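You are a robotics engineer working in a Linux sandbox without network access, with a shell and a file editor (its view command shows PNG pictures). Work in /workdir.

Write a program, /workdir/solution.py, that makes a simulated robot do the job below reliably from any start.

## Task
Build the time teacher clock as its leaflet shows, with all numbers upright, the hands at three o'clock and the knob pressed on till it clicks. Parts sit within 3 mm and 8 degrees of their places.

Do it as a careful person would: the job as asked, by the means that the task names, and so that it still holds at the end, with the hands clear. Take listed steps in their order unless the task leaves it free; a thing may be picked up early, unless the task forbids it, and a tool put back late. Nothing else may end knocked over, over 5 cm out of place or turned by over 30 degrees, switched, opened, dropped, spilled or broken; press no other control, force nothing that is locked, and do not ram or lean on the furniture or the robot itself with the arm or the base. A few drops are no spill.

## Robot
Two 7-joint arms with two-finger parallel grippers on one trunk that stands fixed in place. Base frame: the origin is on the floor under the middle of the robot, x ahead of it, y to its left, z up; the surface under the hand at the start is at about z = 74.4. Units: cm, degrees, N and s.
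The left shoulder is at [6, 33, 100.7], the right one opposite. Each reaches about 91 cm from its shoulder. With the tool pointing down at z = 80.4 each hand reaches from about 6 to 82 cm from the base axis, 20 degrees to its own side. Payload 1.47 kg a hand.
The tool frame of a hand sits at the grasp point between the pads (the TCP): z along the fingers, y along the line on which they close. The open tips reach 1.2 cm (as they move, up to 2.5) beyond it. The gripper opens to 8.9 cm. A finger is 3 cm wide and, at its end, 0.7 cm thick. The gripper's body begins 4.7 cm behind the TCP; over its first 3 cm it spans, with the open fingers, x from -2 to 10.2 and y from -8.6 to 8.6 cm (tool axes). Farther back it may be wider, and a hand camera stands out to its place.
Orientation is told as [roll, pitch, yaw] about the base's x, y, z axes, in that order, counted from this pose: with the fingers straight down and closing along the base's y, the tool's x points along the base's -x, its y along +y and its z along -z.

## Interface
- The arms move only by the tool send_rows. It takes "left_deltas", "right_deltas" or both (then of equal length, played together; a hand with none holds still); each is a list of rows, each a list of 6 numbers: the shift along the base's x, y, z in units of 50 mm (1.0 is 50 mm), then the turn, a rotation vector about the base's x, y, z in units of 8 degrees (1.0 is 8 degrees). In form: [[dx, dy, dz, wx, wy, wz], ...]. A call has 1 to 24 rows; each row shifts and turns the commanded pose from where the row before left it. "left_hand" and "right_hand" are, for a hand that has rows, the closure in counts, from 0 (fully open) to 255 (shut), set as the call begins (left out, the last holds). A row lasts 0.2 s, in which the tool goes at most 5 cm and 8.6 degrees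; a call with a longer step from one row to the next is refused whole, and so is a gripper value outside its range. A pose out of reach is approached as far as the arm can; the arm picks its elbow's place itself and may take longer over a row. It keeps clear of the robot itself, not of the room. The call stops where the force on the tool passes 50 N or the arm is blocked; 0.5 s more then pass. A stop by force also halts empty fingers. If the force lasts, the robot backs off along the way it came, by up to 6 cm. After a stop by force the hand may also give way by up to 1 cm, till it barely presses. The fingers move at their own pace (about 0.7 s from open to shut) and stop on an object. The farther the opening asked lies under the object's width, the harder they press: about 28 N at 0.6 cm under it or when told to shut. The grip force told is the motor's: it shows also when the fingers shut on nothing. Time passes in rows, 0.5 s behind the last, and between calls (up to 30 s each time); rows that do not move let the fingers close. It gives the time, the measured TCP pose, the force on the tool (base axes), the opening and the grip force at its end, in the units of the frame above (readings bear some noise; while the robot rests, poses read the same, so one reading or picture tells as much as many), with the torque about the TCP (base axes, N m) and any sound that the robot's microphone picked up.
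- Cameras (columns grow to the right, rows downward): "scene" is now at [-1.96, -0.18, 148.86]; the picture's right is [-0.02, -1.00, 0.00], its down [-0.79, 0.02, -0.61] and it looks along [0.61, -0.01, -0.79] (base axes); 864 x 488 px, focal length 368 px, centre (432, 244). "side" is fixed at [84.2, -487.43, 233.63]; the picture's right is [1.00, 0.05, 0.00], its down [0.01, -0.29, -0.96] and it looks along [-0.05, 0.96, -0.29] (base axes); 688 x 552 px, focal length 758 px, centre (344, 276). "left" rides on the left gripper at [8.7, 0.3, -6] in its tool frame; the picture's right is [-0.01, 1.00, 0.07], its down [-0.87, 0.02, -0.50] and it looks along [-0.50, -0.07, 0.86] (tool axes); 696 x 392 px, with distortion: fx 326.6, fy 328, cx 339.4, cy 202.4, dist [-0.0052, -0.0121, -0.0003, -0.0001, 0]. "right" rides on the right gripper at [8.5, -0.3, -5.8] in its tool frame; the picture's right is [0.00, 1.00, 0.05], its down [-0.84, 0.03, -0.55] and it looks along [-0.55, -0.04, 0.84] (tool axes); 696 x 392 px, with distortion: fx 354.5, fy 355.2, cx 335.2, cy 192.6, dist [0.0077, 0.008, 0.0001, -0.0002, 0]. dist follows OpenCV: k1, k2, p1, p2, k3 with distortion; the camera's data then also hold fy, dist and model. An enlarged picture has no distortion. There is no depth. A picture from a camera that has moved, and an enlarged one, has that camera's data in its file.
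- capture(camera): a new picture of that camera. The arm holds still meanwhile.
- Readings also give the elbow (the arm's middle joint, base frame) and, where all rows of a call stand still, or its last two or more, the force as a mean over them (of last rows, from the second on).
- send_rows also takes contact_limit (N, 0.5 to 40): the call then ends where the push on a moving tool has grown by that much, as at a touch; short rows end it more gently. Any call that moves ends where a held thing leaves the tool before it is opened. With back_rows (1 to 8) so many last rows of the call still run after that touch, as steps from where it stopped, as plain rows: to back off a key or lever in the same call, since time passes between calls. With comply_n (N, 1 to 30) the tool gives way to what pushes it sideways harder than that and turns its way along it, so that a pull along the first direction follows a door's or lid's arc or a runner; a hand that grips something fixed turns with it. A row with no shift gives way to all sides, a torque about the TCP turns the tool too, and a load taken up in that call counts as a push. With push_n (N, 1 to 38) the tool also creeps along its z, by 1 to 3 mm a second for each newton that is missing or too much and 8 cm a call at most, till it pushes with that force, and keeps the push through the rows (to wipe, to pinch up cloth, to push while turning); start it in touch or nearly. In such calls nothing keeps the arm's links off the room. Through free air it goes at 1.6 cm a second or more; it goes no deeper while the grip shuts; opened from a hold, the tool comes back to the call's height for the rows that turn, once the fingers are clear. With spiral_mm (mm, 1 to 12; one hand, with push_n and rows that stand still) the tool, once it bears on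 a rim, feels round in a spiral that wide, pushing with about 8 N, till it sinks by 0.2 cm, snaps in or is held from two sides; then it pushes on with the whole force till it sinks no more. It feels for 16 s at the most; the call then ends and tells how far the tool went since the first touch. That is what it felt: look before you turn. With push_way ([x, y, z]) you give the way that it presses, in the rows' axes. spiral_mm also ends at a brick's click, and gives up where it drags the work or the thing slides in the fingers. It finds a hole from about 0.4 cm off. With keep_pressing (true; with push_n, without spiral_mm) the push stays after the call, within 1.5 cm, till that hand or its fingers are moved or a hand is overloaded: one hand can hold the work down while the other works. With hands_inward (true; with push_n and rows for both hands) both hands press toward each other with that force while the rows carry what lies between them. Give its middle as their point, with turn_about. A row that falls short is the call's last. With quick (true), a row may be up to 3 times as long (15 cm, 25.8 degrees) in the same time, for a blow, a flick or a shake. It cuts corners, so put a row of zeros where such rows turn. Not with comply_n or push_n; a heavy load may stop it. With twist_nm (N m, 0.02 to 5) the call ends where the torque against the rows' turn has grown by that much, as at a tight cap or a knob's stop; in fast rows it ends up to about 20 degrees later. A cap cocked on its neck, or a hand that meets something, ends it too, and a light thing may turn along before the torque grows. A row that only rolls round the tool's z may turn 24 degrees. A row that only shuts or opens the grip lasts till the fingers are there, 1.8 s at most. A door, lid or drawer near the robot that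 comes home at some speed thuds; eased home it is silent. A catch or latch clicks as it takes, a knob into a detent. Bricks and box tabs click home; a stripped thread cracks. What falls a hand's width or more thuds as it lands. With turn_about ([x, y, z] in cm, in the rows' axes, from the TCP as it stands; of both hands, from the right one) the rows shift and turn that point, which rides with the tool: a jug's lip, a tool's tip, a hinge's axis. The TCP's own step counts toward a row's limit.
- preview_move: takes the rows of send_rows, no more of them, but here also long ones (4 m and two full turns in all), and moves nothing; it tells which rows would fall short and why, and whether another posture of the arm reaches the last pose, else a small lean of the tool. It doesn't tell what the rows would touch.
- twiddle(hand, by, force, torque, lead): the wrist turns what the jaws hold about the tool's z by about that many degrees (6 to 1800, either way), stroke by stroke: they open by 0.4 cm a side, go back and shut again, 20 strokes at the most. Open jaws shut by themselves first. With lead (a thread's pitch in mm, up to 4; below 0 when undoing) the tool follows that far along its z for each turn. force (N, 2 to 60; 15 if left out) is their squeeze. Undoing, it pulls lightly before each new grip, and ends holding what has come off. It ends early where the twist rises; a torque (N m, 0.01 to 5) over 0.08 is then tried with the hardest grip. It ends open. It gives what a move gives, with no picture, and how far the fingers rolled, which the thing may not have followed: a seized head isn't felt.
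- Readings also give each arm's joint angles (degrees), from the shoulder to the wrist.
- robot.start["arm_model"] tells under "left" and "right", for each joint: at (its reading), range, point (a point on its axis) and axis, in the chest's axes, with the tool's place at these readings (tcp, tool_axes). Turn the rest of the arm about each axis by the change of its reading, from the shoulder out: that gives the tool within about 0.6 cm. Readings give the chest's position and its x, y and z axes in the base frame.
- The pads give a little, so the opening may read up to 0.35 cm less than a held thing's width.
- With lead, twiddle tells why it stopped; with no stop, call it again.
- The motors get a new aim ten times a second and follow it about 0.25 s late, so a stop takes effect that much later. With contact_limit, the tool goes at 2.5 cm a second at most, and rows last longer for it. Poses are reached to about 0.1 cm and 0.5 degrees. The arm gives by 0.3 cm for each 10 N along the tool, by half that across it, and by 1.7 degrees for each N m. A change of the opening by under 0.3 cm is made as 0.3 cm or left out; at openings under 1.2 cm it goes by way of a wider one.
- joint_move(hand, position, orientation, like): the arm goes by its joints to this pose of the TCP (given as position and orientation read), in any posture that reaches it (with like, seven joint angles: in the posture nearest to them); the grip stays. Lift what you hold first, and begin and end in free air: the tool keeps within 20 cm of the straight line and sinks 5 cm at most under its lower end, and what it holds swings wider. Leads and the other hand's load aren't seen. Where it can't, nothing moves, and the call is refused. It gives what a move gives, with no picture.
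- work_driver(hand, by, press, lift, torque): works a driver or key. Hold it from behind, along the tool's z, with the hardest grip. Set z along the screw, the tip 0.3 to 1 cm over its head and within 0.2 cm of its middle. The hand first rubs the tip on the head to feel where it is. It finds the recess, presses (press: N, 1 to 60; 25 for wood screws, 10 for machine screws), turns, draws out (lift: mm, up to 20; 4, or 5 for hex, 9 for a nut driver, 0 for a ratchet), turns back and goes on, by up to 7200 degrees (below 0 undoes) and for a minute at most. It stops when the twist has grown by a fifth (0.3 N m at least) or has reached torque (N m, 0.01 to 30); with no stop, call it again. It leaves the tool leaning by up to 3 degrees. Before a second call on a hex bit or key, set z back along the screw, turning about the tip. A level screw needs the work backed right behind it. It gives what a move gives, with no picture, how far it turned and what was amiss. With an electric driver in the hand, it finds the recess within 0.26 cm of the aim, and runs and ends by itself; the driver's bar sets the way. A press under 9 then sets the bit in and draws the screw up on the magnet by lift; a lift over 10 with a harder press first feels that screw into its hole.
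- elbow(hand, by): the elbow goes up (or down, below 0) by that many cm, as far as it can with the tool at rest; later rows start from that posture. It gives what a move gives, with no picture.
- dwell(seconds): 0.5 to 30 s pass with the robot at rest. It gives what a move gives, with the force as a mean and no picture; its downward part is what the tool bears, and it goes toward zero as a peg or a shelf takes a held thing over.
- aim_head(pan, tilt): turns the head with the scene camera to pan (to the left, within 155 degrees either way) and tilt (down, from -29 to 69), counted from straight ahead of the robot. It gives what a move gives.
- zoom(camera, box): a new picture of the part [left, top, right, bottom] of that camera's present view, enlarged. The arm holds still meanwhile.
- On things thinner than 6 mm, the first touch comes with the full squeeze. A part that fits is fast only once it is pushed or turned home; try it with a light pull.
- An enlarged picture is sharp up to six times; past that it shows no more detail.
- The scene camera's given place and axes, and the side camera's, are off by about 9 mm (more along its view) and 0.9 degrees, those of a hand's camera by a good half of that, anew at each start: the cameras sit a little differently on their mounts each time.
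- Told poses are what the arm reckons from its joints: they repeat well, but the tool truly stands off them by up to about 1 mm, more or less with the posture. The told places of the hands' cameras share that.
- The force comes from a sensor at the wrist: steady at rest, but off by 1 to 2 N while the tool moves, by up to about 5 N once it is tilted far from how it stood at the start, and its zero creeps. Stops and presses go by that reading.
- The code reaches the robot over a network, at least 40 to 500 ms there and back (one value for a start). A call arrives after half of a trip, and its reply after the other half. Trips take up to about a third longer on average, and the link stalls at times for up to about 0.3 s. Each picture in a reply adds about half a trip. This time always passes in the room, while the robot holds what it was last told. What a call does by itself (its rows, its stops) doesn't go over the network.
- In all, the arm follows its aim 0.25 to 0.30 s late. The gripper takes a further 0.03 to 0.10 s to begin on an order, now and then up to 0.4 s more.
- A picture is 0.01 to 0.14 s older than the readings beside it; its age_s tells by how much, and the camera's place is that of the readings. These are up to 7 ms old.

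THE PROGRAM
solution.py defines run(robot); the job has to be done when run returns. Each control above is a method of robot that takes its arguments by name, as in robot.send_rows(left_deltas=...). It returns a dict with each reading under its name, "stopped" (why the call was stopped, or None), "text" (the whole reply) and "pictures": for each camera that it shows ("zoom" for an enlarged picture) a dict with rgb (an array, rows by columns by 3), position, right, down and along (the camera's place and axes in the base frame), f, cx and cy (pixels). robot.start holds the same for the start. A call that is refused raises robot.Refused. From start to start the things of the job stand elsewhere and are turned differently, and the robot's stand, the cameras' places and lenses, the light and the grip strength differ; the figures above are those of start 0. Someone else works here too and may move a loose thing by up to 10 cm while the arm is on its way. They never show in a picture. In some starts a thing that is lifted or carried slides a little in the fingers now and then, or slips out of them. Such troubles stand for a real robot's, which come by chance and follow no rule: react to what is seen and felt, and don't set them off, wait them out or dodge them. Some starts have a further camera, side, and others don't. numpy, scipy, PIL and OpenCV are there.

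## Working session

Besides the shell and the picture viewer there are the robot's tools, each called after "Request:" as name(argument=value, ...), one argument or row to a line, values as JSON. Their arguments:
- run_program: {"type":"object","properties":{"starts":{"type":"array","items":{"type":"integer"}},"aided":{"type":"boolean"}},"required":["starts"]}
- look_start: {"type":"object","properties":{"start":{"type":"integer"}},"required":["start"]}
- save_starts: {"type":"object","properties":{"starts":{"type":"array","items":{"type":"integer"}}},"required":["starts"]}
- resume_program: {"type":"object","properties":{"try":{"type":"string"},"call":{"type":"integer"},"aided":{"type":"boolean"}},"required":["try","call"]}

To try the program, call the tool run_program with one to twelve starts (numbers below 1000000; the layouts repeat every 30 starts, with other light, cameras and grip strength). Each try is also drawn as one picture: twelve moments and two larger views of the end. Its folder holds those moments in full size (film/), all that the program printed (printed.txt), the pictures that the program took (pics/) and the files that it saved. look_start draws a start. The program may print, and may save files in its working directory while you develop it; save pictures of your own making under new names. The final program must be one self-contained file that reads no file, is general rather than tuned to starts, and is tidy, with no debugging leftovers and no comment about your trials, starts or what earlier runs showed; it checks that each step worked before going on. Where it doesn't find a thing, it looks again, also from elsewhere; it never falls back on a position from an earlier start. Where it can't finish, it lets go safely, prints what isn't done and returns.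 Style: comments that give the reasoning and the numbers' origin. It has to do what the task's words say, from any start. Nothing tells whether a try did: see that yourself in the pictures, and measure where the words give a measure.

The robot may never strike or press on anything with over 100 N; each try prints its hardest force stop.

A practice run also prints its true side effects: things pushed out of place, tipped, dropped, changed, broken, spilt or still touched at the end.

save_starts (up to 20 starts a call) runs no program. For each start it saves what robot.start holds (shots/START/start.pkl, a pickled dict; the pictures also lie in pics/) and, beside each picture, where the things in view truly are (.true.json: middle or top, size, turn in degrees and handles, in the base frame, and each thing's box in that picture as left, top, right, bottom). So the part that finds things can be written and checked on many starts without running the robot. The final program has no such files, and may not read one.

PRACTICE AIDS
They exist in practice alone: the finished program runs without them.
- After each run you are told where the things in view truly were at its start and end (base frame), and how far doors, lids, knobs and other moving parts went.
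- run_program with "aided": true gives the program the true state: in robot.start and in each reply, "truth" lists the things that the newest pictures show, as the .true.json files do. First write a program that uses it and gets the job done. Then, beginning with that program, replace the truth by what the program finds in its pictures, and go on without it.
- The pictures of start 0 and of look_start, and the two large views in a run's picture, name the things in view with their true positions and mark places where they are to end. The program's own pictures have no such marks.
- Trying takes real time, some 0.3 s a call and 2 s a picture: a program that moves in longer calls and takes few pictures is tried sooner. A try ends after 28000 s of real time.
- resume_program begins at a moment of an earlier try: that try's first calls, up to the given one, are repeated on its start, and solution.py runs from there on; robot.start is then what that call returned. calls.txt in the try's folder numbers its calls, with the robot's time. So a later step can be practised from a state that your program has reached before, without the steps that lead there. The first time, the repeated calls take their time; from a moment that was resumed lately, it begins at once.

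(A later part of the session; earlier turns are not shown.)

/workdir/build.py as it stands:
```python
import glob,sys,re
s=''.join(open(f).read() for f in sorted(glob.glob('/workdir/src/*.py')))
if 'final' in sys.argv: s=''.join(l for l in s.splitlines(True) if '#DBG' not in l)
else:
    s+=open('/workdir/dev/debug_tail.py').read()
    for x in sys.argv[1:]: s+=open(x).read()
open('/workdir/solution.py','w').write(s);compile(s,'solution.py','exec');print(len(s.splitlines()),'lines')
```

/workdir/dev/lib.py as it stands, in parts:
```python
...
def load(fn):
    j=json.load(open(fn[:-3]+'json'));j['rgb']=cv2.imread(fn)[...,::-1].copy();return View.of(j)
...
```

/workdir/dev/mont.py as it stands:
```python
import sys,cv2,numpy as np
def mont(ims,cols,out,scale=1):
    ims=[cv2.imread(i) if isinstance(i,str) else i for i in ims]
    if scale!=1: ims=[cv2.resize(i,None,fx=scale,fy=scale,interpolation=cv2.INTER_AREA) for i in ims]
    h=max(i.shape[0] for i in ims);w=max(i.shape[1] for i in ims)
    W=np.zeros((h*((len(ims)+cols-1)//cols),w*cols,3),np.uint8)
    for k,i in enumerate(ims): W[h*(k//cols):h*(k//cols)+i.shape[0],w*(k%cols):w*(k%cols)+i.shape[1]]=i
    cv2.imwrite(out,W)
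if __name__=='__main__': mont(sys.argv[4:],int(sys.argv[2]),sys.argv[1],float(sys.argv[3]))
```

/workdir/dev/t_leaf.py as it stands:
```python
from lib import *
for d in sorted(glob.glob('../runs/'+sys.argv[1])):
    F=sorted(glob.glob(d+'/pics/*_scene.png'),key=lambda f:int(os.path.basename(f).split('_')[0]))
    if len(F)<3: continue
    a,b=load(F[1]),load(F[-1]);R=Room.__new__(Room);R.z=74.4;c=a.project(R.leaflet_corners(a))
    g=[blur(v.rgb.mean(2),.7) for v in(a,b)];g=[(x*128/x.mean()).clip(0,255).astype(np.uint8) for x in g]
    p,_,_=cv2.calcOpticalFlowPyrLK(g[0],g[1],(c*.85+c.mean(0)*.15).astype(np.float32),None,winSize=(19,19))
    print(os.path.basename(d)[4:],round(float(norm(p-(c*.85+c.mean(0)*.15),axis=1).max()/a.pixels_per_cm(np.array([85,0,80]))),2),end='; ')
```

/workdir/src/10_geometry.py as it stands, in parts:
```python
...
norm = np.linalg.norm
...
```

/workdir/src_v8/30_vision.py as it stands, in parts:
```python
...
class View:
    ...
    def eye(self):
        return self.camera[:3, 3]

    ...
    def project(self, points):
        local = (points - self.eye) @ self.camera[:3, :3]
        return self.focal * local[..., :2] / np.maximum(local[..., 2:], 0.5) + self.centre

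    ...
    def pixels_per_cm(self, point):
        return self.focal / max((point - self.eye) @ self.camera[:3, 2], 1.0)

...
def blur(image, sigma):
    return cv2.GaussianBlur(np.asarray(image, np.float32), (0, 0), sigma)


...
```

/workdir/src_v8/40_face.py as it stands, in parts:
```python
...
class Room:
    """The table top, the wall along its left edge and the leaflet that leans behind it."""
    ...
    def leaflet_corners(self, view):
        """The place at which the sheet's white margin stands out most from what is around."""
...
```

View /workdir/pics/b.png

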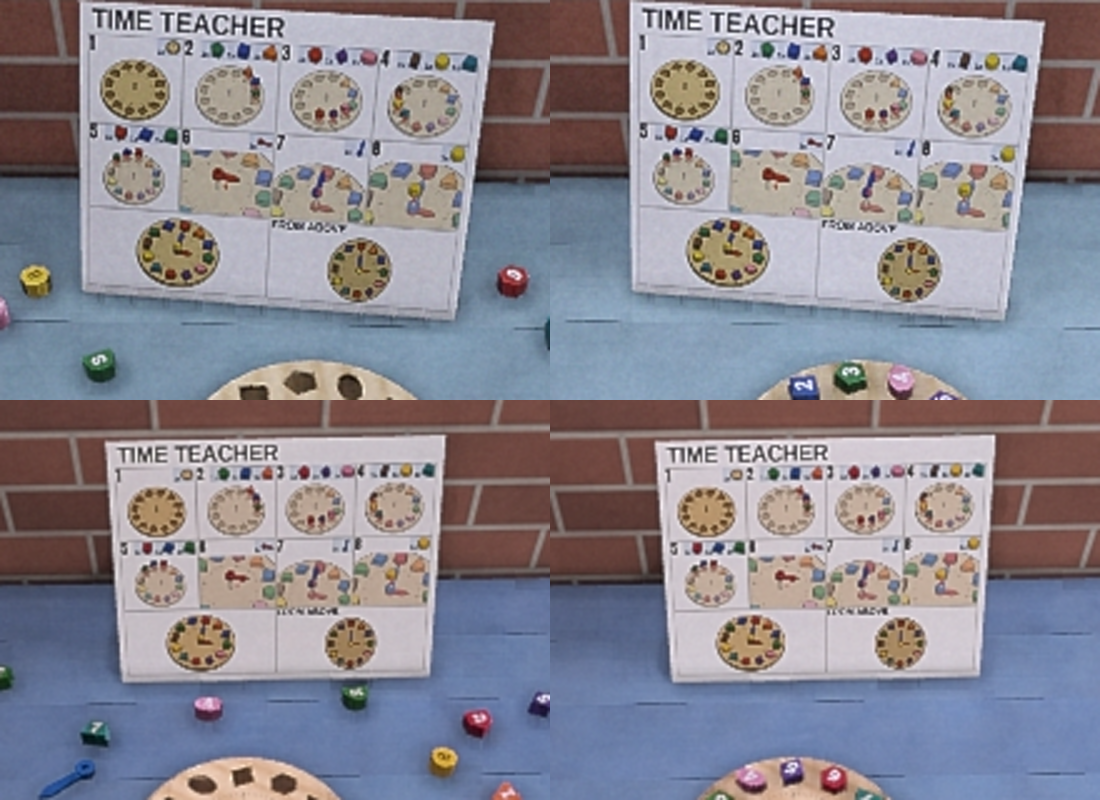

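```bash
cd /workdir && python3 build.py
```

```text
2203 lines
```

Request:
run_program(
  starts=[28,58,88],
)

```text
start 28: the program ran to its end; ended at 787 s after 492 calls; force stops 0; side effects: none; picture: runs/036_start28/film.png
truly, at the start (base frame, cm): wooden clock face middle [63.3, 5.2, 75.8], turned -69.0 degrees; number one block middle [56.1, -10.3, 74.3], turned -142.0 degrees; number two block middle [48.6, -11.2, 74.3], turned -17.0 degrees; number three block middle [34.8, 3.9, 74.3], turned 71.0 degrees; number four block middle [43.2, 29.2, 74.3], turned -143.0 degrees; number five block middle [68.0, 44.1, 74.3], turned -79.0 degrees; number six block middle [60.4, -18.6, 74.3], turned -33.0 degrees; number seven block middle [42.9, -3.4, 74.3], turned 33.0 degrees; number eight block middle [67.7, -25.1, 74.3], turned 85.0 degrees; number nine block middle [88.4, -26.5, 74.3], turned 15.0 degrees; number ten block middle [60.5, 32.7, 74.3], turned 73.0 degrees; number eleven block middle [85.4, 28.7, 74.3], turned 105.0 degrees; number twelve block middle [67.3, 31.6, 74.3], turned 138.0 degrees; short clock hand middle [45.6, 46.3, 73.7], turned 39.0 degrees; long clock hand middle [48.3, -22.3, 73.7], turned 42.0 degrees; centre knob middle [40.8, 8.7, 74.1], turned -64.0 degrees
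truly, at the end (base frame, cm): wooden clock face middle [63.3, 5.2, 75.8], turned -69.0 degrees; number one block middle [73.3, 3.8, 75.5], turned -69.0 degrees; number two block middle [71.0, -1.0, 75.5], turned -69.0 degrees; number three block middle [67.0, -3.8, 75.5], turned -70.0 degrees; number four block middle [61.8, -4.4, 75.5], turned -69.0 degrees; number five block middle [57.2, -2.3, 75.5], turned -69.0 degrees; number six block middle [54.2, 1.8, 75.5], turned -69.0 degrees; number seven block middle [53.6, 6.9, 75.5], turned -69.0 degrees; number eight block middle [55.7, 11.4, 75.5], turned -69.0 degrees; number nine block middle [59.9, 14.4, 75.5], turned -69.0 degrees; number ten block middle [65.0, 14.9, 75.5], turned -69.0 degrees; number eleven block middle [69.5, 12.9, 75.5], turned -69.0 degrees; number twelve block middle [72.3, 8.6, 75.5], turned -70.0 degrees; short clock hand middle [64.0, 3.7, 75.7], turned -159.0 degrees; long clock hand middle [66.0, 6.2, 76.6], turned -71.0 degrees; centre knob middle [63.3, 5.2, 78.2], turned -179.0 degrees
The clock is built: all parts are seen in their places and the knob has clicked.
cpu 30 calls 492

start 58: the program ran to its end; ended at 776 s after 556 calls; force stops 0; side effects: none; picture: runs/036_start58/film.png
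truly, at the start (base frame, cm): wooden clock face middle [63.3, 5.2, 75.8], turned -69.0 degrees; number one block middle [56.1, -10.3, 74.3], turned -142.0 degrees; number two block middle [48.6, -11.2, 74.3], turned -17.0 degrees; number three block middle [34.8, 3.9, 74.3], turned 71.0 degrees; number four block middle [43.2, 29.2, 74.3], turned -143.0 degrees; number five block middle [68.0, 44.1, 74.3], turned -79.0 degrees; number six block middle [60.4, -18.6, 74.3], turned -33.0 degrees; number seven block middle [42.9, -3.4, 74.3], turned 33.0 degrees; number eight block middle [67.7, -25.1, 74.3], turned 85.0 degrees; number nine block middle [88.4, -26.5, 74.3], turned 15.0 degrees; number ten block middle [60.5, 32.7, 74.3], turned 73.0 degrees; number eleven block middle [85.4, 28.7, 74.3], turned 105.0 degrees; number twelve block middle [67.3, 31.6, 74.3], turned 138.0 degrees; short clock hand middle [45.6, 46.3, 73.7], turned 39.0 degrees; long clock hand middle [48.3, -22.3, 73.7], turned 42.0 degrees; centre knob middle [40.8, 8.7, 74.1], turned -64.0 degrees
truly, at the end (base frame, cm): wooden clock face middle [63.3, 5.2, 75.8], turned -69.0 degrees; number one block middle [73.3, 3.7, 75.5], turned -69.0 degrees; number two block middle [71.0, -1.0, 75.5], turned -69.0 degrees; number three block middle [67.0, -3.8, 75.5], turned -69.0 degrees; number four block middle [61.8, -4.4, 75.5], turned -69.0 degrees; number five block middle [57.2, -2.3, 75.5], turned -69.0 degrees; number six block middle [54.2, 1.7, 75.5], turned -69.0 degrees; number seven block middle [53.7, 6.8, 75.5], turned -69.0 degrees; number eight block middle [55.8, 11.4, 75.5], turned -69.0 degrees; number nine block middle [59.9, 14.4, 75.5], turned -69.0 degrees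; number ten block middle [65.0, 14.9, 75.5], turned -69.0 degrees; number eleven block middle [69.5, 12.9, 75.5], turned -69.0 degrees; number twelve block middle [72.4, 8.6, 75.5], turned -69.0 degrees; short clock hand middle [63.9, 3.6, 75.7], turned -159.0 degrees; long clock hand middle [65.9, 6.2, 76.6], turned -69.0 degrees; centre knob middle [63.3, 5.2, 78.2], turned 175.0 degrees
The clock is built: all parts are seen in their places and the knob has clicked.
cpu 34 calls 556

start 88: the program ran to its end; ended at 732 s after 480 calls; force stops 0; side effects: none; picture: runs/036_start88/film.png
truly, at the start (base frame, cm): wooden clock face middle [63.3, 5.2, 75.8], turned -69.0 degrees; number one block middle [56.1, -10.3, 74.3], turned -142.0 degrees; number two block middle [48.6, -11.2, 74.3], turned -17.0 degrees; number three block middle [34.8, 3.9, 74.3], turned 71.0 degrees; number four block middle [43.2, 29.2, 74.3], turned -143.0 degrees; number five block middle [68.0, 44.1, 74.3], turned -79.0 degrees; number six block middle [60.4, -18.6, 74.3], turned -33.0 degrees; number seven block middle [42.9, -3.4, 74.3], turned 33.0 degrees; number eight block middle [67.7, -25.1, 74.3], turned 85.0 degrees; number nine block middle [88.4, -26.5, 74.3], turned 15.0 degrees; number ten block middle [60.5, 32.7, 74.3], turned 73.0 degrees; number eleven block middle [85.4, 28.7, 74.3], turned 105.0 degrees; number twelve block middle [67.3, 31.6, 74.3], turned 138.0 degrees; short clock hand middle [45.6, 46.3, 73.7], turned 39.0 degrees; long clock hand middle [48.3, -22.3, 73.7], turned 42.0 degrees; centre knob middle [40.8, 8.7, 74.1], turned -64.0 degrees
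truly, at the end (base frame, cm): wooden clock face middle [63.3, 5.2, 75.8], turned -69.0 degrees; number one block middle [73.3, 3.8, 75.5], turned -70.0 degrees; number two block middle [70.9, -0.9, 75.5], turned -69.0 degrees; number three block middle [67.0, -3.8, 75.5], turned -69.0 degrees; number four block middle [61.8, -4.4, 75.5], turned -69.0 degrees; number five block middle [57.1, -2.4, 75.5], turned -69.0 degrees; number six block middle [54.2, 1.7, 75.5], turned -69.0 degrees; number seven block middle [53.7, 6.8, 75.5], turned -69.0 degrees; number eight block middle [55.8, 11.5, 75.5], turned -69.0 degrees; number nine block middle [59.8, 14.5, 75.5], turned -69.0 degrees; number ten block middle [65.0, 14.9, 75.5], turned -69.0 degrees; number eleven block middle [69.5, 12.8, 75.5], turned -69.0 degrees; number twelve block middle [72.4, 8.6, 75.5], turned -69.0 degrees; short clock hand middle [64.0, 3.6, 75.7], turned -159.0 degrees; long clock hand middle [66.0, 6.2, 76.6], turned -70.0 degrees; centre knob middle [63.3, 5.2, 78.2], turned 144.0 degrees
The clock is built: all parts are seen in their places and the knob has clicked.
cpu 28 calls 480
```

```bash
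cd /workdir && python3 dev/sum.py '036*' | cut -c1-200; for s in 28 58 88; do echo == $s; grep -v "dwell\|zoom\| survey\|confirm" runs/036_start$s/trace.txt | sed -n '/^number 9/,/^number 10/p' | head -12 | cut -c1-200; done; cd dev; cat > t_leaf.py <<'E'
from lib import *
# homography-free check: SIFT matches inside the leaflet, first vs last scene picture
for d in sorted(glob.glob('../runs/'+sys.argv[1])):
    F=sorted(glob.glob(d+'/pics/*_scene.png'),key=lambda f:int(os.path.basename(f).split('_')[0]))
    if len(F)<3: continue
    a,b=load(F[2]),load(F[-1]);R=Room.__new__(Room);R.z=74.4;c=a.project(R.leaflet_corners(a))
    g=[blur(v.rgb.mean(2),.8).astype(np.float32) for v in(a,b)]
    m=cv2.fillConvexPoly(np.zeros(g[0].shape,np.uint8),(c*.93+c.mean(0)*.07).astype(np.int32),255)
    W=cv2.findTransformECC(g[1],g[0],np.eye(2,3,dtype=np.float32),cv2.MOTION_AFFINE,(3,200,1e-6),m,1)[1]
    print(os.path.basename(d)[4:],round(float(norm(c@W[:,:2].T+W[:,2]-c,axis=1).max()/a.pixels_per_cm(np.array([85,0,80]))),2),end='; ')
E
python3 t_leaf.py '036*'; python3 t_leaf.py '034*'; python3 t_leaf.py '031*'
```

```text
== 036_start28
#5 : head 60 [. . . -.11 .75 .]
#45 : head 60 [-.49 .96 -.96 -.11 .76 .48]
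#145 4: jaws .44 [-. -.01 -.04 . -. -.]
#238 9: plan right lean 45 cost .91 [61. -30.] ('RESCUE', '9', 0)
#278 9: face 9 [.03 -.23 -.03 .02]
#278 9: examine 9 [61. -30. 74.3] .87 (([60.96, -30.11, 73.3]), 0, -111)
#397 short: touch -.42
#469 centr: knob [.05 .04 .11 .17 .1 .]
#470 centr: press 12 [.08 .07 -.03 .46 -.2 .] [-3.2, -1.9, 11.5] snap
#475 centr: confirm long hand .47 [-.22 -.09 -.81]
== 036_start58
#5 : head 59 [. . . .41 -.06 -.]
#45 : head 59 [.34 .68 -.34 .41 -.08 .31]
#138 4: TROUBLE the left arm was stopped in row 4 (left hand): the held thing left the tool; the commanded pose is now the measured one
#194 5: sunk [.07 -. .48 -.39 .11 -.24] .3
#195 5: rubbed [.07 .02 -.09 -.31 .06 -.24] [-3.1, 2.7, 5.9]
#266 9: plan right lean 45 cost .95 [61. -27.] ('RESCUE', '9', 0)
#279 9: TROUBLE the right arm was stopped in row 6 (right hand): the held thing left the tool; the commanded pose is now the measured one
#423 short: TROUBLE the left arm was stopped in row 8 (left hand): the held thing left the tool; the commanded pose is now the measured one
#456 short: examine short hand [61.7 23.8 73.7] .88 (([61.69, 23.81, 73.19]), 1, -52)
#524 centr: jaws .41 [-. . -.13 . -. -.]
#533 centr: knob [.02 -. .1 .01 -.22 -.]
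#534 centr: press 12 [.04 -. -.01 .21 -.57 .1] [-4.1, -2.4, 11.7] snap
#539 centr: confirm long hand .49 [-.22 -.12 .52]
== 036_start88
#5 : head 60 [. . . .02 -.1 .]
#45 : head 60 [-1.26 -.65 .82 .01 -.13 .02]
#145 4: jaws .45 [-. -. -.01 . -. .]
#239 9: plan right lean 45 cost .93 [61. -30.] ('RESCUE', '9', 0)
#279 9: examine 9 [61. -30. 74.2] .92 (([61.07, -30.03, 73.2]), 1, -110)
#465 centr: jaws .46 [-. . -.12 -. . .]
#474 centr: knob [.05 .04 .1 . . .3]
#475 centr: press 12 [.1 .05 -.04 .15 -.26 .3] [-3.4, -2.1, 11.4] snap
#480 centr: confirm long hand .5 [-.2 -.09 .18]
== 28
number 9 block
  plan right lean 45 cost 0.91 [ 61. -30.] ('RESCUE', 'number 9 block', 0)
      # 239 send r 1 {'right_hand': 115} t 379.5 [55.74, 11.36, 84.29] [0.2, -0.1, -114.7] q [ 41  46   2  70  -2  64 -23] el [ 25 -17 117] F [-0.1, -0.4, -0.2] gap 4.85 0.1 
      # 240 join r 0 {} t 381.3 [75.05, -30.72, 82.68] [0.1, 27.1, -139.9] q [ -2  40   1  90  33  33 -67] el [ 29 -34 120] F [-0.2, -0.2, -0.1] gap 4.85 0.1 
      # 241 join r 0 {} t 382.7 [83.03, -31.28, 82.61] [-0.1, 44.6, -140.1] q [ -7  54   6  73  54  32 -87] el [ 33 -36 114] F [-0.5, 0.1, -0.5] gap 4.85 0.1 
  look 0.83 [ 0.15 -0.06 -0.91]
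      # 244 send r 2 {'contact_limit': 8} t 387.1 [86.14, -28.81, 78.75] [0.0, 45.5, -140.8] q [ -4  65   6  60  53  30 -84] el [ 35 -35 108] F [-0.5, 0.2, -0.4] gap 4.85 0.0 
      # 245 send r 1 {'contact_limit': 5} t 389.4 [88.11, -27.24, 76.34] [0.0, 45.5, -140.7] q [ -2  74   4  47  50  32 -78] el [ 36 -34 104] F [-0.3, 0.2, -0.5] gap 4.85 0.0 
      # 246 send r 1 {'right_hand': 167} t 390.5 [88.11, -27.26, 76.34] [0.0, 45.5, -140.8] q [ -2  74   4  47  50  32 -78] el [ 36 -34 104] F [-0.2, 0.1, -0.4] gap 3.85 22.5 
  grip 3.85 3.87 22.5
      # 247 send r 2 {} t 391.6 [88.02, -27.27, 79.56] [0.0, 45.4, -140.8] q [ -2  69   4  51  49  33 -77] el [ 35 -34 106] F [-0.5, -0.1, -1.0] gap 3.85 22.0 
      # 248 send r 8 {} t 394.1 [79.93, -28.78, 80.06] [-1.9, 26.5, -144.0] q [  6  53  -9  73  38  39 -62] el [ 32 -31 114] F [-0.4, -0.4, -0.3] gap 3.85 21.6 
== 58
number 9 block
  plan right lean 45 cost 0.95 [ 61. -27.] ('RESCUE', 'number 9 block', 0)
      # 267 send r 1 {'right_hand': 115} t 376.4 [55.68, 11.38, 84.29] [0.1, 0.3, -114.0] q [ 40  46   2  70  -2  63 -23] el [ 25 -17 117] F [-0.7, -0.2, 0.3] gap 4.82 0.1 
      # 268 join r 0 {} t 378.9 [75.05, -30.39, 82.6] [-0.1, 27.1, -139.8] q [ -3  40   2  91  32  32 -66] el [ 29 -34 120] F [0.8, -1.1, 1.3] gap 4.82 0.0 
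      # 269 join r 0 {} t 380.3 [82.95, -31.14, 82.56] [0.3, 45.0, -139.7] q [ -7  53   6  74  56  31 -89] el [ 32 -36 114] F [1.8, -1.9, 1.7] gap 4.82 0.0 
  look 0.93 [ 0.2  -0.08  0.5 ]
      # 272 send r 2 {'contact_limit': 8} t 385.1 [86.24, -28.77, 78.78] [0.1, 45.0, -139.8] q [ -4  65   5  59  52  32 -83] el [ 35 -34 108] F [1.6, -1.8, 1.8] gap 4.82 0.2 
      # 273 send r 1 {'contact_limit': 5} t 387.3 [88.17, -27.17, 76.32] [0.1, 44.9, -139.8] q [ -2  75   3  45  49  34 -78] el [ 36 -34 103] F [2.1, -2.2, 1.7] gap 4.82 0.0 
      # 274 send r 1 {'right_hand': 167} t 388.8 [88.16, -27.18, 76.32] [-0.2, 45.1, -139.7] q [ -2  75   4  45  49  34 -78] el [ 36 -34 103] F [1.6, -1.8, 1.8] gap 3.85 27.4 
  grip 3.85 3.88 27.4
      # 275 send r 2 {} t 389.8 [88.1, -27.21, 79.56] [-0.3, 45.1, -139.7] q [ -2  71   3  48  48  35 -76] el [ 35 -34 105] F [1.8, -1.8, 1.3] gap 3.85 27.7 
      # 276 send r 8 {} t 392.1 [80.24, -29.73, 79.98] [-0.6, 33.7, -140.4] q [  0  52  -2  77  45  33 -75] el [ 32 -33 115] F [1.2, -1.3, 1.2] gap 3.85 27.1 
== 88
number 9 block
  plan right lean 45 cost 0.93 [ 61. -30.] ('RESCUE', 'number 9 block', 0)
      # 240 send r 1 {'right_hand': 115} t 360.5 [55.72, 11.43, 84.33] [-0.1, 0.3, -114.1] q [ 41  46   2  70  -1  64 -24] el [ 25 -17 117] F [-0.6, 0.0, 0.0] gap 4.85 0.1 
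      # 241 join r 0 {} t 362.2 [75.02, -30.62, 82.73] [-0.2, 26.9, -140.1] q [ -2  40   1  90  32  33 -66] el [ 29 -34 120] F [-0.9, 0.2, -0.2] gap 4.85 0.2 
      # 242 join r 0 {} t 363.5 [82.98, -31.33, 82.67] [0.0, 44.8, -140.1] q [ -7  53   6  73  55  31 -88] el [ 32 -36 114] F [-1.1, -0.8, 0.2] gap 4.85 0.1 
  look 0.85 [ 0.18 -0.01 -0.15]
      # 245 send r 2 {'contact_limit': 8} t 367.7 [86.16, -28.75, 78.72] [0.1, 44.8, -140.0] q [ -4  65   5  59  52  31 -83] el [ 35 -34 108] F [-1.2, -0.7, 0.4] gap 4.85 0.0 
      # 246 send r 1 {'contact_limit': 5} t 369.8 [88.08, -27.19, 76.34] [0.1, 44.9, -139.9] q [ -2  75   4  46  49  33 -78] el [ 36 -34 103] F [-1.1, -0.4, 0.3] gap 4.85 0.1 
      # 247 send r 1 {'right_hand': 167} t 370.8 [88.07, -27.18, 76.34] [-0.4, 45.2, -140.4] q [ -2  75   4  46  49  34 -78] el [ 36 -34 103] F [-0.9, -0.7, 0.1] gap 3.84 18.5 
  grip 3.84 3.87 18.5
      # 248 send r 2 {} t 372.0 [88.05, -27.19, 79.56] [0.2, 45.1, -140.0] q [ -2  70   3  50  49  34 -76] el [ 35 -34 106] F [-1.1, -0.5, 0.0] gap 3.84 18.8 
      # 249 send r 8 {} t 374.5 [79.95, -28.63, 80.04] [-1.6, 25.9, -143.3] q [  6  53  -9  72  38  40 -61] el [ 32 -31 114] F [-0.7, 0.0, 0.0] gap 3.84 18.4 
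start28 0.01; start58 0.02; start88 0.01; start28 0.53; start58 1.18; start88 0.92; start20 0.01; start21 0.01; start22 0.03; start23 0.03; start24 0.02; start25 0.01; start26 0.02; start27 0.02; start28 0.0; start29 0.01; 
```

```bash
cd /workdir && rm -rf src_v8 && cp -r src src_v8 && python3 build.py final && cp solution.py data/final_v8.py && awk 'length>100' solution.py; grep -n "DBG\|trace\|keep(\|imwrite\|open(" solution.py; python3 -m pyflakes solution.py 2>/dev/null; python3 -c "import solution"
```

```text
2134 lines
```

Request:
run_program(
  starts=[1228,2408,3618,4821,6024,7200,8402,9605,10811,12017],
)

```text
start 1228: the program ran to its end; ended at 733 s after 501 calls; force stops 0; side effects: none; picture: runs/037_start1228/film.png
truly, at the start (base frame, cm): wooden clock face middle [63.3, 5.2, 75.8], turned -69.0 degrees; number one block middle [56.1, -10.3, 74.3], turned -142.0 degrees; number two block middle [48.6, -11.2, 74.3], turned -17.0 degrees; number three block middle [34.8, 3.9, 74.3], turned 71.0 degrees; number four block middle [43.2, 29.2, 74.3], turned -143.0 degrees; number five block middle [68.0, 44.1, 74.3], turned -79.0 degrees; number six block middle [60.4, -18.6, 74.3], turned -33.0 degrees; number seven block middle [42.9, -3.4, 74.3], turned 33.0 degrees; number eight block middle [67.7, -25.1, 74.3], turned 85.0 degrees; number nine block middle [88.4, -26.5, 74.3], turned 15.0 degrees; number ten block middle [60.5, 32.7, 74.3], turned 73.0 degrees; number eleven block middle [85.4, 28.7, 74.3], turned 105.0 degrees; number twelve block middle [67.3, 31.6, 74.3], turned 138.0 degrees; short clock hand middle [45.6, 46.3, 73.7], turned 39.0 degrees; long clock hand middle [48.3, -22.3, 73.7],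 turned 42.0 degrees; centre knob middle [40.8, 8.7, 74.1], turned -64.0 degrees
truly, at the end (base frame, cm): wooden clock face middle [63.3, 5.2, 75.8], turned -69.0 degrees; number one block middle [73.3, 3.7, 75.5], turned -69.0 degrees; number two block middle [70.9, -1.0, 75.5], turned -69.0 degrees; number three block middle [67.0, -3.9, 75.5], turned -70.0 degrees; number four block middle [61.8, -4.5, 75.5], turned -70.0 degrees; number five block middle [57.1, -2.4, 75.5], turned -69.0 degrees; number six block middle [54.2, 1.7, 75.5], turned -69.0 degrees; number seven block middle [53.7, 6.8, 75.5], turned -69.0 degrees; number eight block middle [55.8, 11.4, 75.5], turned -69.0 degrees; number nine block middle [59.9, 14.4, 75.5], turned -69.0 degrees; number ten block middle [65.0, 14.9, 75.5], turned -69.0 degrees; number eleven block middle [69.5, 12.9, 75.5], turned -69.0 degrees; number twelve block middle [72.4, 8.7, 75.5], turned -69.0 degrees; short clock hand middle [63.9, 3.7, 75.7], turned -160.0 degrees; long clock hand middle [66.0, 6.2, 76.6], turned -69.0 degrees; centre knob middle [63.3, 5.2, 78.2], turned -147.0 degrees
The clock is built: all parts are seen in their places and the knob has clicked.

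start 2408: the program ran to its end; ended at 978 s after 596 calls; force stops 0; side effects: none; picture: runs/037_start2408/film.png
truly, at the start (base frame, cm): wooden clock face middle [68.7, 4.0, 77.3], turned -76.0 degrees; number one block middle [47.9, 12.5, 75.8], turned 165.0 degrees; number two block middle [59.9, 30.9, 75.8], turned 117.0 degrees; number three block middle [49.2, 16.8, 75.8], turned 170.0 degrees; number four block middle [76.8, -18.7, 75.8], turned -1.0 degrees; number five block middle [55.4, -35.1, 75.8], turned -91.0 degrees; number six block middle [51.1, 36.6, 75.8], turned -132.0 degrees; number seven block middle [90.9, 20.2, 75.8], turned 125.0 degrees; number eight block middle [79.4, -28.8, 75.8], turned -19.0 degrees; number nine block middle [56.8, -14.9, 75.8], turned -50.0 degrees; number ten block middle [60.8, 46.2, 75.8], turned -4.0 degrees; number eleven block middle [83.0, 32.7, 75.8], turned -170.0 degrees; number twelve block middle [45.5, -13.8, 75.8], turned -47.0 degrees; short clock hand middle [64.4, -31.0, 75.2], turned 118.0 degrees; long clock hand middle [74.4, 31.2, 75.2], turned -141.0 degrees; centre knob middle [71.7, -15.4, 75.7], turned 163.0 degrees
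truly, at the end (base frame, cm): wooden clock face middle [68.7, 4.0, 77.3], turned -76.0 degrees; number one block middle [78.4, 1.5, 77.0], turned -76.0 degrees; number two block middle [75.5, -3.0, 77.0], turned -76.0 degrees; number three block middle [71.3, -5.4, 77.0], turned -76.0 degrees; number four block middle [66.1, -5.4, 77.0], turned -76.0 degrees; number five block middle [61.8, -2.8, 77.0], turned -76.0 degrees; number six block middle [59.3, 1.6, 77.0], turned -76.0 degrees; number seven block middle [59.3, 6.6, 77.0], turned -76.0 degrees; number eight block middle [61.9, 11.1, 77.0], turned -76.0 degrees; number nine block middle [66.3, 13.6, 77.0], turned -76.0 degrees; number ten block middle [71.5, 13.4, 77.0], turned -76.0 degrees; number eleven block middle [75.8, 10.8, 77.0], turned -76.0 degrees; number twelve block middle [78.1, 6.4, 77.0], turned -76.0 degrees; short clock hand middle [69.2, 2.4, 77.2], turned -165.0 degrees; long clock hand middle [71.4, 4.7, 78.2], turned -76.0 degrees; centre knob middle [68.7, 4.0, 79.7], turned -172.0 degrees
The clock is built: all parts are seen in their places and the knob has clicked.

start 3618: the program ran to its end; ended at 733 s after 477 calls; force stops 0; side effects: none; picture: runs/037_start3618/film.png
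truly, at the start (base frame, cm): wooden clock face middle [58.2, 5.2, 77.4], turned -172.0 degrees; number one block middle [59.5, 36.2, 75.9], turned -156.0 degrees; number two block middle [80.7, 32.8, 75.9], turned -177.0 degrees; number three block middle [55.3, 44.6, 75.9], turned 109.0 degrees; number four block middle [58.0, -27.8, 75.9], turned 124.0 degrees; number five block middle [53.7, -18.8, 75.9], turned -7.0 degrees; number six block middle [41.5, -31.2, 75.9], turned 85.0 degrees; number seven block middle [55.5, 26.0, 75.9], turned -100.0 degrees; number eight block middle [76.2, 22.3, 75.9], turned 44.0 degrees; number nine block middle [48.9, -12.7, 75.9], turned -96.0 degrees; number ten block middle [83.8, 20.2, 75.9], turned 78.0 degrees; number eleven block middle [67.8, -34.6, 75.9], turned 94.0 degrees; number twelve block middle [40.3, 35.9, 75.9], turned 137.0 degrees; short clock hand middle [52.9, -43.1, 75.3], turned 60.0 degrees; long clock hand middle [63.8, 31.0, 75.3], turned -50.0 degrees; centre knob middle [58.8, -18.6, 75.8], turned -32.0 degrees
truly, at the end (base frame, cm): wooden clock face middle [58.2, 5.2, 77.4], turned -172.0 degrees; number one block middle [54.6, -4.2, 77.1], turned -173.0 degrees; number two block middle [50.4, -0.8, 77.1], turned -172.0 degrees; number three block middle [48.5, 3.6, 77.1], turned -173.0 degrees; number four block middle [49.1, 8.9, 77.1], turned -172.0 degrees; number five block middle [52.3, 12.9, 77.1], turned -172.0 degrees; number six block middle [56.9, 14.9, 77.1], turned -172.0 degrees; number seven block middle [61.9, 14.3, 77.1], turned -172.0 degrees; number eight block middle [66.0, 11.2, 77.1], turned -172.0 degrees; number nine block middle [67.9, 6.6, 77.1], turned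 -172.0 degrees; number ten block middle [67.3, 1.4, 77.1], turned -172.0 degrees; number eleven block middle [64.2, -2.6, 77.1], turned -172.0 degrees; number twelve block middle [59.5, -4.4, 77.1], turned -172.0 degrees; short clock hand middle [56.5, 5.0, 77.3], turned 99.0 degrees; long clock hand middle [58.6, 2.4, 78.3], turned -172.0 degrees; centre knob middle [58.2, 5.2, 79.8], turned 122.0 degrees
The clock is built: all parts are seen in their places and the knob has clicked.

start 4821: the program ran to its end; ended at 934 s after 489 calls; force stops 0; side effects: none; picture: runs/037_start4821/film.png
truly, at the start (base frame, cm): wooden clock face middle [56.6, -7.2, 77.2], turned 5.0 degrees; number one block middle [55.3, 15.8, 75.7], turned 155.0 degrees; number two block middle [49.8, -33.9, 75.7], turned -92.0 degrees; number three block middle [45.6, 25.3, 75.7], turned -97.0 degrees; number four block middle [78.5, 26.7, 75.7], turned -158.0 degrees; number five block middle [41.6, 16.2, 75.7], turned 134.0 degrees; number six block middle [82.0, -31.1, 75.7], turned 127.0 degrees; number seven block middle [73.5, -34.5, 75.7], turned 174.0 degrees; number eight block middle [83.5, 22.9, 75.7], turned 36.0 degrees; number nine block middle [61.3, -50.3, 75.7], turned -132.0 degrees; number ten block middle [69.9, 14.4, 75.7], turned 113.0 degrees; number eleven block middle [59.0, 26.1, 75.7], turned 145.0 degrees; number twelve block middle [54.8, -30.1, 75.7], turned -171.0 degrees; short clock hand middle [59.1, -41.6, 75.1], turned -19.0 degrees; long clock hand middle [57.1, 41.6, 75.1], turned 18.0 degrees; centre knob middle [44.0, -42.1, 75.5], turned -120.0 degrees
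truly, at the end (base frame, cm): wooden clock face middle [56.6, -7.2, 77.2], turned 5.0 degrees; number one block middle [60.8, 2.0, 76.9], turned 5.0 degrees; number two block middle [64.7, -1.6, 76.9], turned 5.0 degrees; number three block middle [66.4, -6.0, 76.9], turned 5.0 degrees; number four block middle [65.5, -11.3, 76.9], turned 5.0 degrees; number five block middle [62.4, -15.2, 76.9], turned 5.0 degrees; number six block middle [57.5, -16.9, 76.9], turned 5.0 degrees; number seven block middle [52.6, -16.0, 76.9], turned 5.0 degrees; number eight block middle [48.6, -12.8, 76.9], turned 5.0 degrees; number nine block middle [46.9, -8.0, 76.9], turned 5.0 degrees; number ten block middle [47.8, -2.9, 76.9], turned 5.0 degrees; number eleven block middle [51.1, 0.8, 76.9], turned 5.0 degrees; number twelve block middle [55.8, 2.4, 76.9], turned 5.0 degrees; short clock hand middle [58.4, -7.0, 77.1], turned -85.0 degrees; long clock hand middle [56.4, -4.4, 78.0], turned 5.0 degrees; centre knob middle [56.6, -7.2, 79.6], turned -134.0 degrees
The clock is built: all parts are seen in their places and the knob has clicked.

start 6024: the program ran to its end; ended at 1162 s after 682 calls; force stops 0; side effects: none; picture: runs/037_start6024/film.png
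truly, at the start (base frame, cm): wooden clock face middle [70.1, -12.5, 75.7], turned -81.0 degrees; number one block middle [59.9, -35.5, 74.2], turned 19.0 degrees; number two block middle [77.3, -53.3, 74.2], turned 24.0 degrees; number three block middle [58.1, 16.4, 74.2], turned -60.0 degrees; number four block middle [66.0, -31.1, 74.2], turned 124.0 degrees; number five block middle [83.4, 11.7, 74.2], turned 115.0 degrees; number six block middle [48.0, -4.6, 74.2], turned -90.0 degrees; number seven block middle [46.6, -13.2, 74.2], turned 105.0 degrees; number eight block middle [70.0, 13.4, 74.2], turned -41.0 degrees; number nine block middle [90.5, 21.8, 74.2], turned 166.0 degrees; number ten block middle [54.6, -28.5, 74.2], turned -26.0 degrees; number eleven block middle [76.7, 21.4, 74.2], turned 115.0 degrees; number twelve block middle [77.4, -27.1, 74.2], turned 101.0 degrees; short clock hand middle [64.9, 31.1, 73.6], turned 171.0 degrees; long clock hand middle [76.6, -42.2, 73.6], turned 2.0 degrees; centre knob middle [73.4, 17.4, 74.0], turned 78.0 degrees
truly, at the end (base frame, cm): wooden clock face middle [70.1, -12.5, 75.7], turned -81.0 degrees; number one block middle [79.5, -15.9, 75.4], turned -81.0 degrees; number two block middle [76.3, -20.0, 75.4], turned -80.0 degrees; number three block middle [71.9, -22.2, 75.4], turned -81.0 degrees; number four block middle [66.7, -21.7, 75.4], turned -81.0 degrees; number five block middle [62.6, -18.7, 75.4], turned -81.0 degrees; number six block middle [60.4, -14.1, 75.4], turned -81.0 degrees; number seven block middle [61.0, -9.1, 75.4], turned -81.0 degrees; number eight block middle [63.9, -4.9, 75.4], turned -80.0 degrees; number nine block middle [68.5, -2.8, 75.4], turned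 -81.0 degrees; number ten block middle [73.6, -3.4, 75.4], turned -81.0 degrees; number eleven block middle [77.6, -6.3, 75.4], turned -81.0 degrees; number twelve block middle [79.6, -10.9, 75.4], turned -81.0 degrees; short clock hand middle [70.4, -14.2, 75.6], turned -172.0 degrees; long clock hand middle [72.8, -12.1, 76.5], turned -81.0 degrees; centre knob middle [70.1, -12.5, 78.1], turned 51.0 degrees
The clock is built: all parts are seen in their places and the knob has clicked.

start 7200: the program ran to its end; ended at 127 s after 105 calls; force stops 0; side effects: none; picture: runs/037_start7200/film.png
truly, at the start (base frame, cm): wooden clock face middle [61.7, -8.5, 77.0], turned 80.0 degrees; number one block middle [68.3, 6.2, 75.5], turned 156.0 degrees; number two block middle [68.6, 30.4, 75.5], turned -70.0 degrees; number three block middle [70.1, -28.7, 75.5], turned -147.0 degrees; number four block middle [63.9, -34.4, 75.5], turned -98.0 degrees; number five block middle [75.8, 22.0, 75.5], turned 53.0 degrees; number six block middle [78.4, -38.3, 75.5], turned 176.0 degrees; number seven block middle [60.6, -25.8, 75.5], turned 104.0 degrees; number eight block middle [76.5, 8.4, 75.5], turned -48.0 degrees; number nine block middle [35.8, 18.0, 75.5], turned 19.0 degrees; number ten block middle [48.3, -29.3, 75.5], turned 160.0 degrees; number eleven block middle [78.2, -28.5, 75.5], turned 38.0 degrees; number twelve block middle [61.4, 30.2, 75.5], turned -6.0 degrees; short clock hand middle [59.2, -43.2, 74.9], turned 71.0 degrees; long clock hand middle [65.2, 16.9, 74.9], turned -104.0 degrees; centre knob middle [55.3, 6.1, 75.4], turned 26.0 degrees
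truly, at the end (base frame, cm): wooden clock face middle [38.0, -16.1, 74.0], turned 90.0 degrees; number one block middle [68.3, 6.3, 75.5], turned 156.0 degrees; number two block middle [68.6, 30.4, 75.5], turned -70.0 degrees; number three block middle [70.1, -28.7, 75.5], turned -147.0 degrees; number four block middle [63.9, -34.4, 75.5], turned -98.0 degrees; number five block middle [75.8, 22.0, 75.5], turned 53.0 degrees; number six block middle [78.4, -38.3, 75.5], turned 176.0 degrees; number seven block middle [60.6, -25.8, 75.5], turned 104.0 degrees; number eight block middle [76.5, 8.4, 75.5], turned -48.0 degrees; number nine block middle [35.8, 18.0, 75.5], turned 19.0 degrees; number ten block middle [48.3, -29.4, 75.5], turned 165.0 degrees; number eleven block middle [78.2, -28.5, 75.5], turned 38.0 degrees; number twelve block middle [61.4, 30.2, 75.5], turned -6.0 degrees; short clock hand middle [59.2, -43.2, 74.9], turned 71.0 degrees; long clock hand middle [65.2, 16.9, 74.9], turned -104.0 degrees; centre knob middle [55.3, 6.1, 75.4], turned 26.0 degrees
Not finished: the clock face's ticks are not in sight. Not in place: number 1 block, number 2 block, number 3 block, number 4 block, number 5 block, number 6 block, number 7 block, number 8 block, number 9 block, number 10 block, number 11 block, number 12 block, short hand, long hand, centre knob. The knob has not clicked.

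start 8402: the program ran to its end; ended at 758 s after 503 calls; force stops 0; side effects: none; picture: runs/037_start8402/film.png
truly, at the start (base frame, cm): wooden clock face middle [46.7, 2.3, 76.0], turned -3.0 degrees; number one block middle [52.6, -41.2, 74.5], turned 53.0 degrees; number two block middle [85.2, -31.2, 74.5], turned -141.0 degrees; number three block middle [57.6, 36.9, 74.5], turned 37.0 degrees; number four block middle [68.1, 3.9, 74.5], turned -89.0 degrees; number five block middle [60.6, 29.8, 74.5], turned 56.0 degrees; number six block middle [67.8, -5.3, 74.5], turned -28.0 degrees; number seven block middle [72.7, -23.4, 74.5], turned -86.0 degrees; number eight block middle [67.9, 34.1, 74.5], turned -117.0 degrees; number nine block middle [64.7, -38.3, 74.5], turned -57.0 degrees; number ten block middle [44.6, -21.0, 74.5], turned -123.0 degrees; number eleven block middle [74.7, -17.0, 74.5], turned -151.0 degrees; number twelve block middle [71.4, 15.6, 74.5], turned -102.0 degrees; short clock hand middle [51.5, -21.6, 73.9], turned 52.0 degrees; long clock hand middle [61.6, 22.0, 73.9], turned 37.0 degrees; centre knob middle [80.2, -0.8, 74.4], turned -138.0 degrees
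truly, at the end (base frame, cm): wooden clock face middle [46.7, 2.3, 76.0], turned -3.0 degrees; number one block middle [52.1, 10.8, 75.7], turned -2.0 degrees; number two block middle [55.5, 6.8, 75.7], turned -3.0 degrees; number three block middle [56.6, 2.0, 75.7], turned -3.0 degrees; number four block middle [55.0, -3.0, 75.7], turned -3.0 degrees; number five block middle [51.2, -6.5, 75.7], turned -3.0 degrees; number six block middle [46.3, -7.5, 75.7], turned -3.0 degrees; number seven block middle [41.5, -5.8, 75.7], turned -3.0 degrees; number eight block middle [38.0, -2.1, 75.7], turned -3.0 degrees; number nine block middle [37.0, 2.8, 75.7], turned -3.0 degrees; number ten block middle [38.5, 7.8, 75.7], turned -3.0 degrees; number eleven block middle [42.3, 11.1, 75.7], turned -2.0 degrees; number twelve block middle [47.3, 11.9, 75.7], turned -3.0 degrees; short clock hand middle [48.4, 2.2, 75.9], turned -93.0 degrees; long clock hand middle [47.0, 5.1, 76.9], turned -4.0 degrees; centre knob middle [46.7, 2.3, 78.4], turned 126.0 degrees
The clock is built: all parts are seen in their places and the knob has clicked.

start 9605: the program ran to its end; ended at 769 s after 446 calls; force stops 0; side effects: none; picture: runs/037_start9605/film.png
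truly, at the start (base frame, cm): wooden clock face middle [65.2, 10.5, 76.1], turned -94.0 degrees; number one block middle [37.9, -17.8, 74.6], turned 42.0 degrees; number two block middle [68.7, 53.5, 74.6], turned 106.0 degrees; number three block middle [41.1, 18.2, 74.6], turned -87.0 degrees; number four block middle [64.6, 27.0, 74.6], turned -174.0 degrees; number five block middle [42.2, -2.6, 74.6], turned 19.0 degrees; number six block middle [40.1, 22.9, 74.6], turned -61.0 degrees; number seven block middle [47.8, -8.4, 74.6], turned 151.0 degrees; number eight block middle [75.6, 26.5, 74.6], turned 55.0 degrees; number nine block middle [73.5, -14.5, 74.6], turned 62.0 degrees; number ten block middle [70.0, -7.0, 74.6], turned -48.0 degrees; number eleven block middle [55.3, -7.7, 74.6], turned -70.0 degrees; number twelve block middle [45.1, 4.1, 74.6], turned -163.0 degrees; short clock hand middle [65.4, -33.6, 74.0], turned -112.0 degrees; long clock hand middle [66.3, 44.7, 74.0], turned -138.0 degrees; centre knob middle [76.5, 36.0, 74.4], turned -127.0 degrees
truly, at the end (base frame, cm): wooden clock face middle [65.2, 10.5, 76.1], turned -94.0 degrees; number one block middle [73.6, 4.9, 75.8], turned -94.0 degrees; number two block middle [69.5, 1.6, 75.8], turned -94.0 degrees; number three block middle [64.7, 0.7, 75.8], turned -94.0 degrees; number four block middle [59.7, 2.4, 75.8], turned -94.0 degrees; number five block middle [56.4, 6.2, 75.8], turned -94.0 degrees; number six block middle [55.4, 11.1, 75.8], turned -94.0 degrees; number seven block middle [57.1, 16.0, 75.8], turned -94.0 degrees; number eight block middle [61.0, 19.3, 75.8], turned -94.0 degrees; number nine block middle [66.0, 20.2, 75.8], turned -94.0 degrees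; number ten block middle [70.8, 18.6, 75.8], turned -94.0 degrees; number eleven block middle [74.1, 14.7, 75.8], turned -94.0 degrees; number twelve block middle [74.8, 9.8, 75.8], turned -95.0 degrees; short clock hand middle [65.1, 8.7, 76.0], turned 175.0 degrees; long clock hand middle [68.0, 10.2, 76.9], turned -94.0 degrees; centre knob middle [65.2, 10.5, 78.5], turned 156.0 degrees
The clock is built: all parts are seen in their places and the knob has clicked.

start 10811: the program ran to its end; ended at 664 s after 442 calls; force stops 0; side effects: none; picture: runs/037_start10811/film.png
truly, at the start (base frame, cm): wooden clock face middle [66.1, -8.0, 77.5], turned -98.0 degrees; number one block middle [76.8, -31.1, 76.0], turned -127.0 degrees; number two block middle [79.4, -44.2, 76.0], turned 5.0 degrees; number three block middle [46.7, 19.8, 76.0], turned -105.0 degrees; number four block middle [48.2, -37.2, 76.0], turned 49.0 degrees; number five block middle [42.8, 7.6, 76.0], turned -25.0 degrees; number six block middle [70.0, 31.2, 76.0], turned -60.0 degrees; number seven block middle [44.8, -6.9, 76.0], turned 162.0 degrees; number eight block middle [76.5, 29.6, 76.0], turned 116.0 degrees; number nine block middle [51.0, 12.8, 76.0], turned -172.0 degrees; number ten block middle [81.1, -35.6, 76.0], turned -94.0 degrees; number eleven block middle [53.9, -29.4, 76.0], turned 64.0 degrees; number twelve block middle [61.1, 14.2, 76.0], turned 177.0 degrees; short clock hand middle [54.2, 22.7, 75.4], turned 118.0 degrees; long clock hand middle [68.0, -25.3, 75.4], turned 61.0 degrees; centre knob middle [63.2, 17.9, 75.8], turned -24.0 degrees
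truly, at the end (base frame, cm): wooden clock face middle [66.1, -8.0, 77.5], turned -98.0 degrees; number one block middle [74.0, -14.1, 77.2], turned -98.0 degrees; number two block middle [69.7, -17.1, 77.2], turned -99.0 degrees; number three block middle [64.9, -17.8, 77.2], turned -99.0 degrees; number four block middle [60.0, -15.6, 77.2], turned -99.0 degrees; number five block middle [57.0, -11.6, 77.2], turned -98.0 degrees; number six block middle [56.4, -6.6, 77.2], turned -98.0 degrees; number seven block middle [58.4, -1.9, 77.2], turned -99.0 degrees; number eight block middle [62.5, 1.1, 77.2], turned -98.0 degrees; number nine block middle [67.6, 1.7, 77.2], turned -98.0 degrees; number ten block middle [72.3, -0.4, 77.2], turned -98.0 degrees; number eleven block middle [75.3, -4.4, 77.2], turned -99.0 degrees; number twelve block middle [75.6, -9.4, 77.2], turned -98.0 degrees; short clock hand middle [65.9, -9.7, 77.4], turned 172.0 degrees; long clock hand middle [68.9, -8.3, 78.3], turned -97.0 degrees; centre knob middle [66.1, -8.0, 79.9], turned 70.0 degrees
The clock is built: all parts are seen in their places and the knob has clicked.

start 12017: the program ran to its end; ended at 850 s after 488 calls; force stops 0; side effects: none; picture: runs/037_start12017/film.png
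truly, at the start (base frame, cm): wooden clock face middle [63.7, 5.8, 76.1], turned -77.0 degrees; number one block middle [57.9, -21.0, 74.6], turned 74.0 degrees; number two block middle [53.9, 19.7, 74.6], turned 102.0 degrees; number three block middle [74.6, -13.7, 74.6], turned 7.0 degrees; number four block middle [56.3, 36.8, 74.6], turned 87.0 degrees; number five block middle [60.9, 28.3, 74.6], turned -161.0 degrees; number six block middle [56.2, -16.8, 74.6], turned -144.0 degrees; number seven block middle [37.9, -21.4, 74.6], turned 15.0 degrees; number eight block middle [70.1, -26.1, 74.6], turned -30.0 degrees; number nine block middle [61.9, -12.0, 74.6], turned 106.0 degrees; number ten block middle [42.8, 10.9, 74.6], turned 40.0 degrees; number eleven block middle [65.9, 22.6, 74.6], turned 109.0 degrees; number twelve block middle [46.2, 25.8, 74.6], turned -111.0 degrees; short clock hand middle [42.0, 34.4, 74.0], turned 79.0 degrees; long clock hand middle [67.5, -38.7, 74.0], turned -134.0 degrees; centre knob middle [36.7, 4.6, 74.4], turned -17.0 degrees
truly, at the end (base frame, cm): wooden clock face middle [63.7, 5.8, 76.1], turned -77.0 degrees; number one block middle [73.3, 3.0, 75.8], turned -78.0 degrees; number two block middle [70.4, -1.4, 75.8], turned -77.0 degrees; number three block middle [66.1, -3.8, 75.8], turned -78.0 degrees; number four block middle [60.9, -3.6, 75.8], turned -77.0 degrees; number five block middle [56.6, -0.9, 75.8], turned -77.0 degrees; number six block middle [54.2, 3.5, 75.8], turned -77.0 degrees; number seven block middle [54.3, 8.6, 75.8], turned -77.0 degrees; number eight block middle [57.0, 12.9, 75.8], turned -77.0 degrees; number nine block middle [61.4, 15.3, 75.8], turned -77.0 degrees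; number ten block middle [66.6, 15.2, 75.8], turned -77.0 degrees; number eleven block middle [70.9, 12.4, 75.8], turned -77.0 degrees; number twelve block middle [73.0, 7.9, 75.8], turned -77.0 degrees; short clock hand middle [64.1, 4.1, 76.0], turned -167.0 degrees; long clock hand middle [66.4, 6.4, 76.9], turned -76.0 degrees; centre knob middle [63.7, 5.8, 78.5], turned -137.0 degrees
The clock is built: all parts are seen in their places and the knob has clicked.
```

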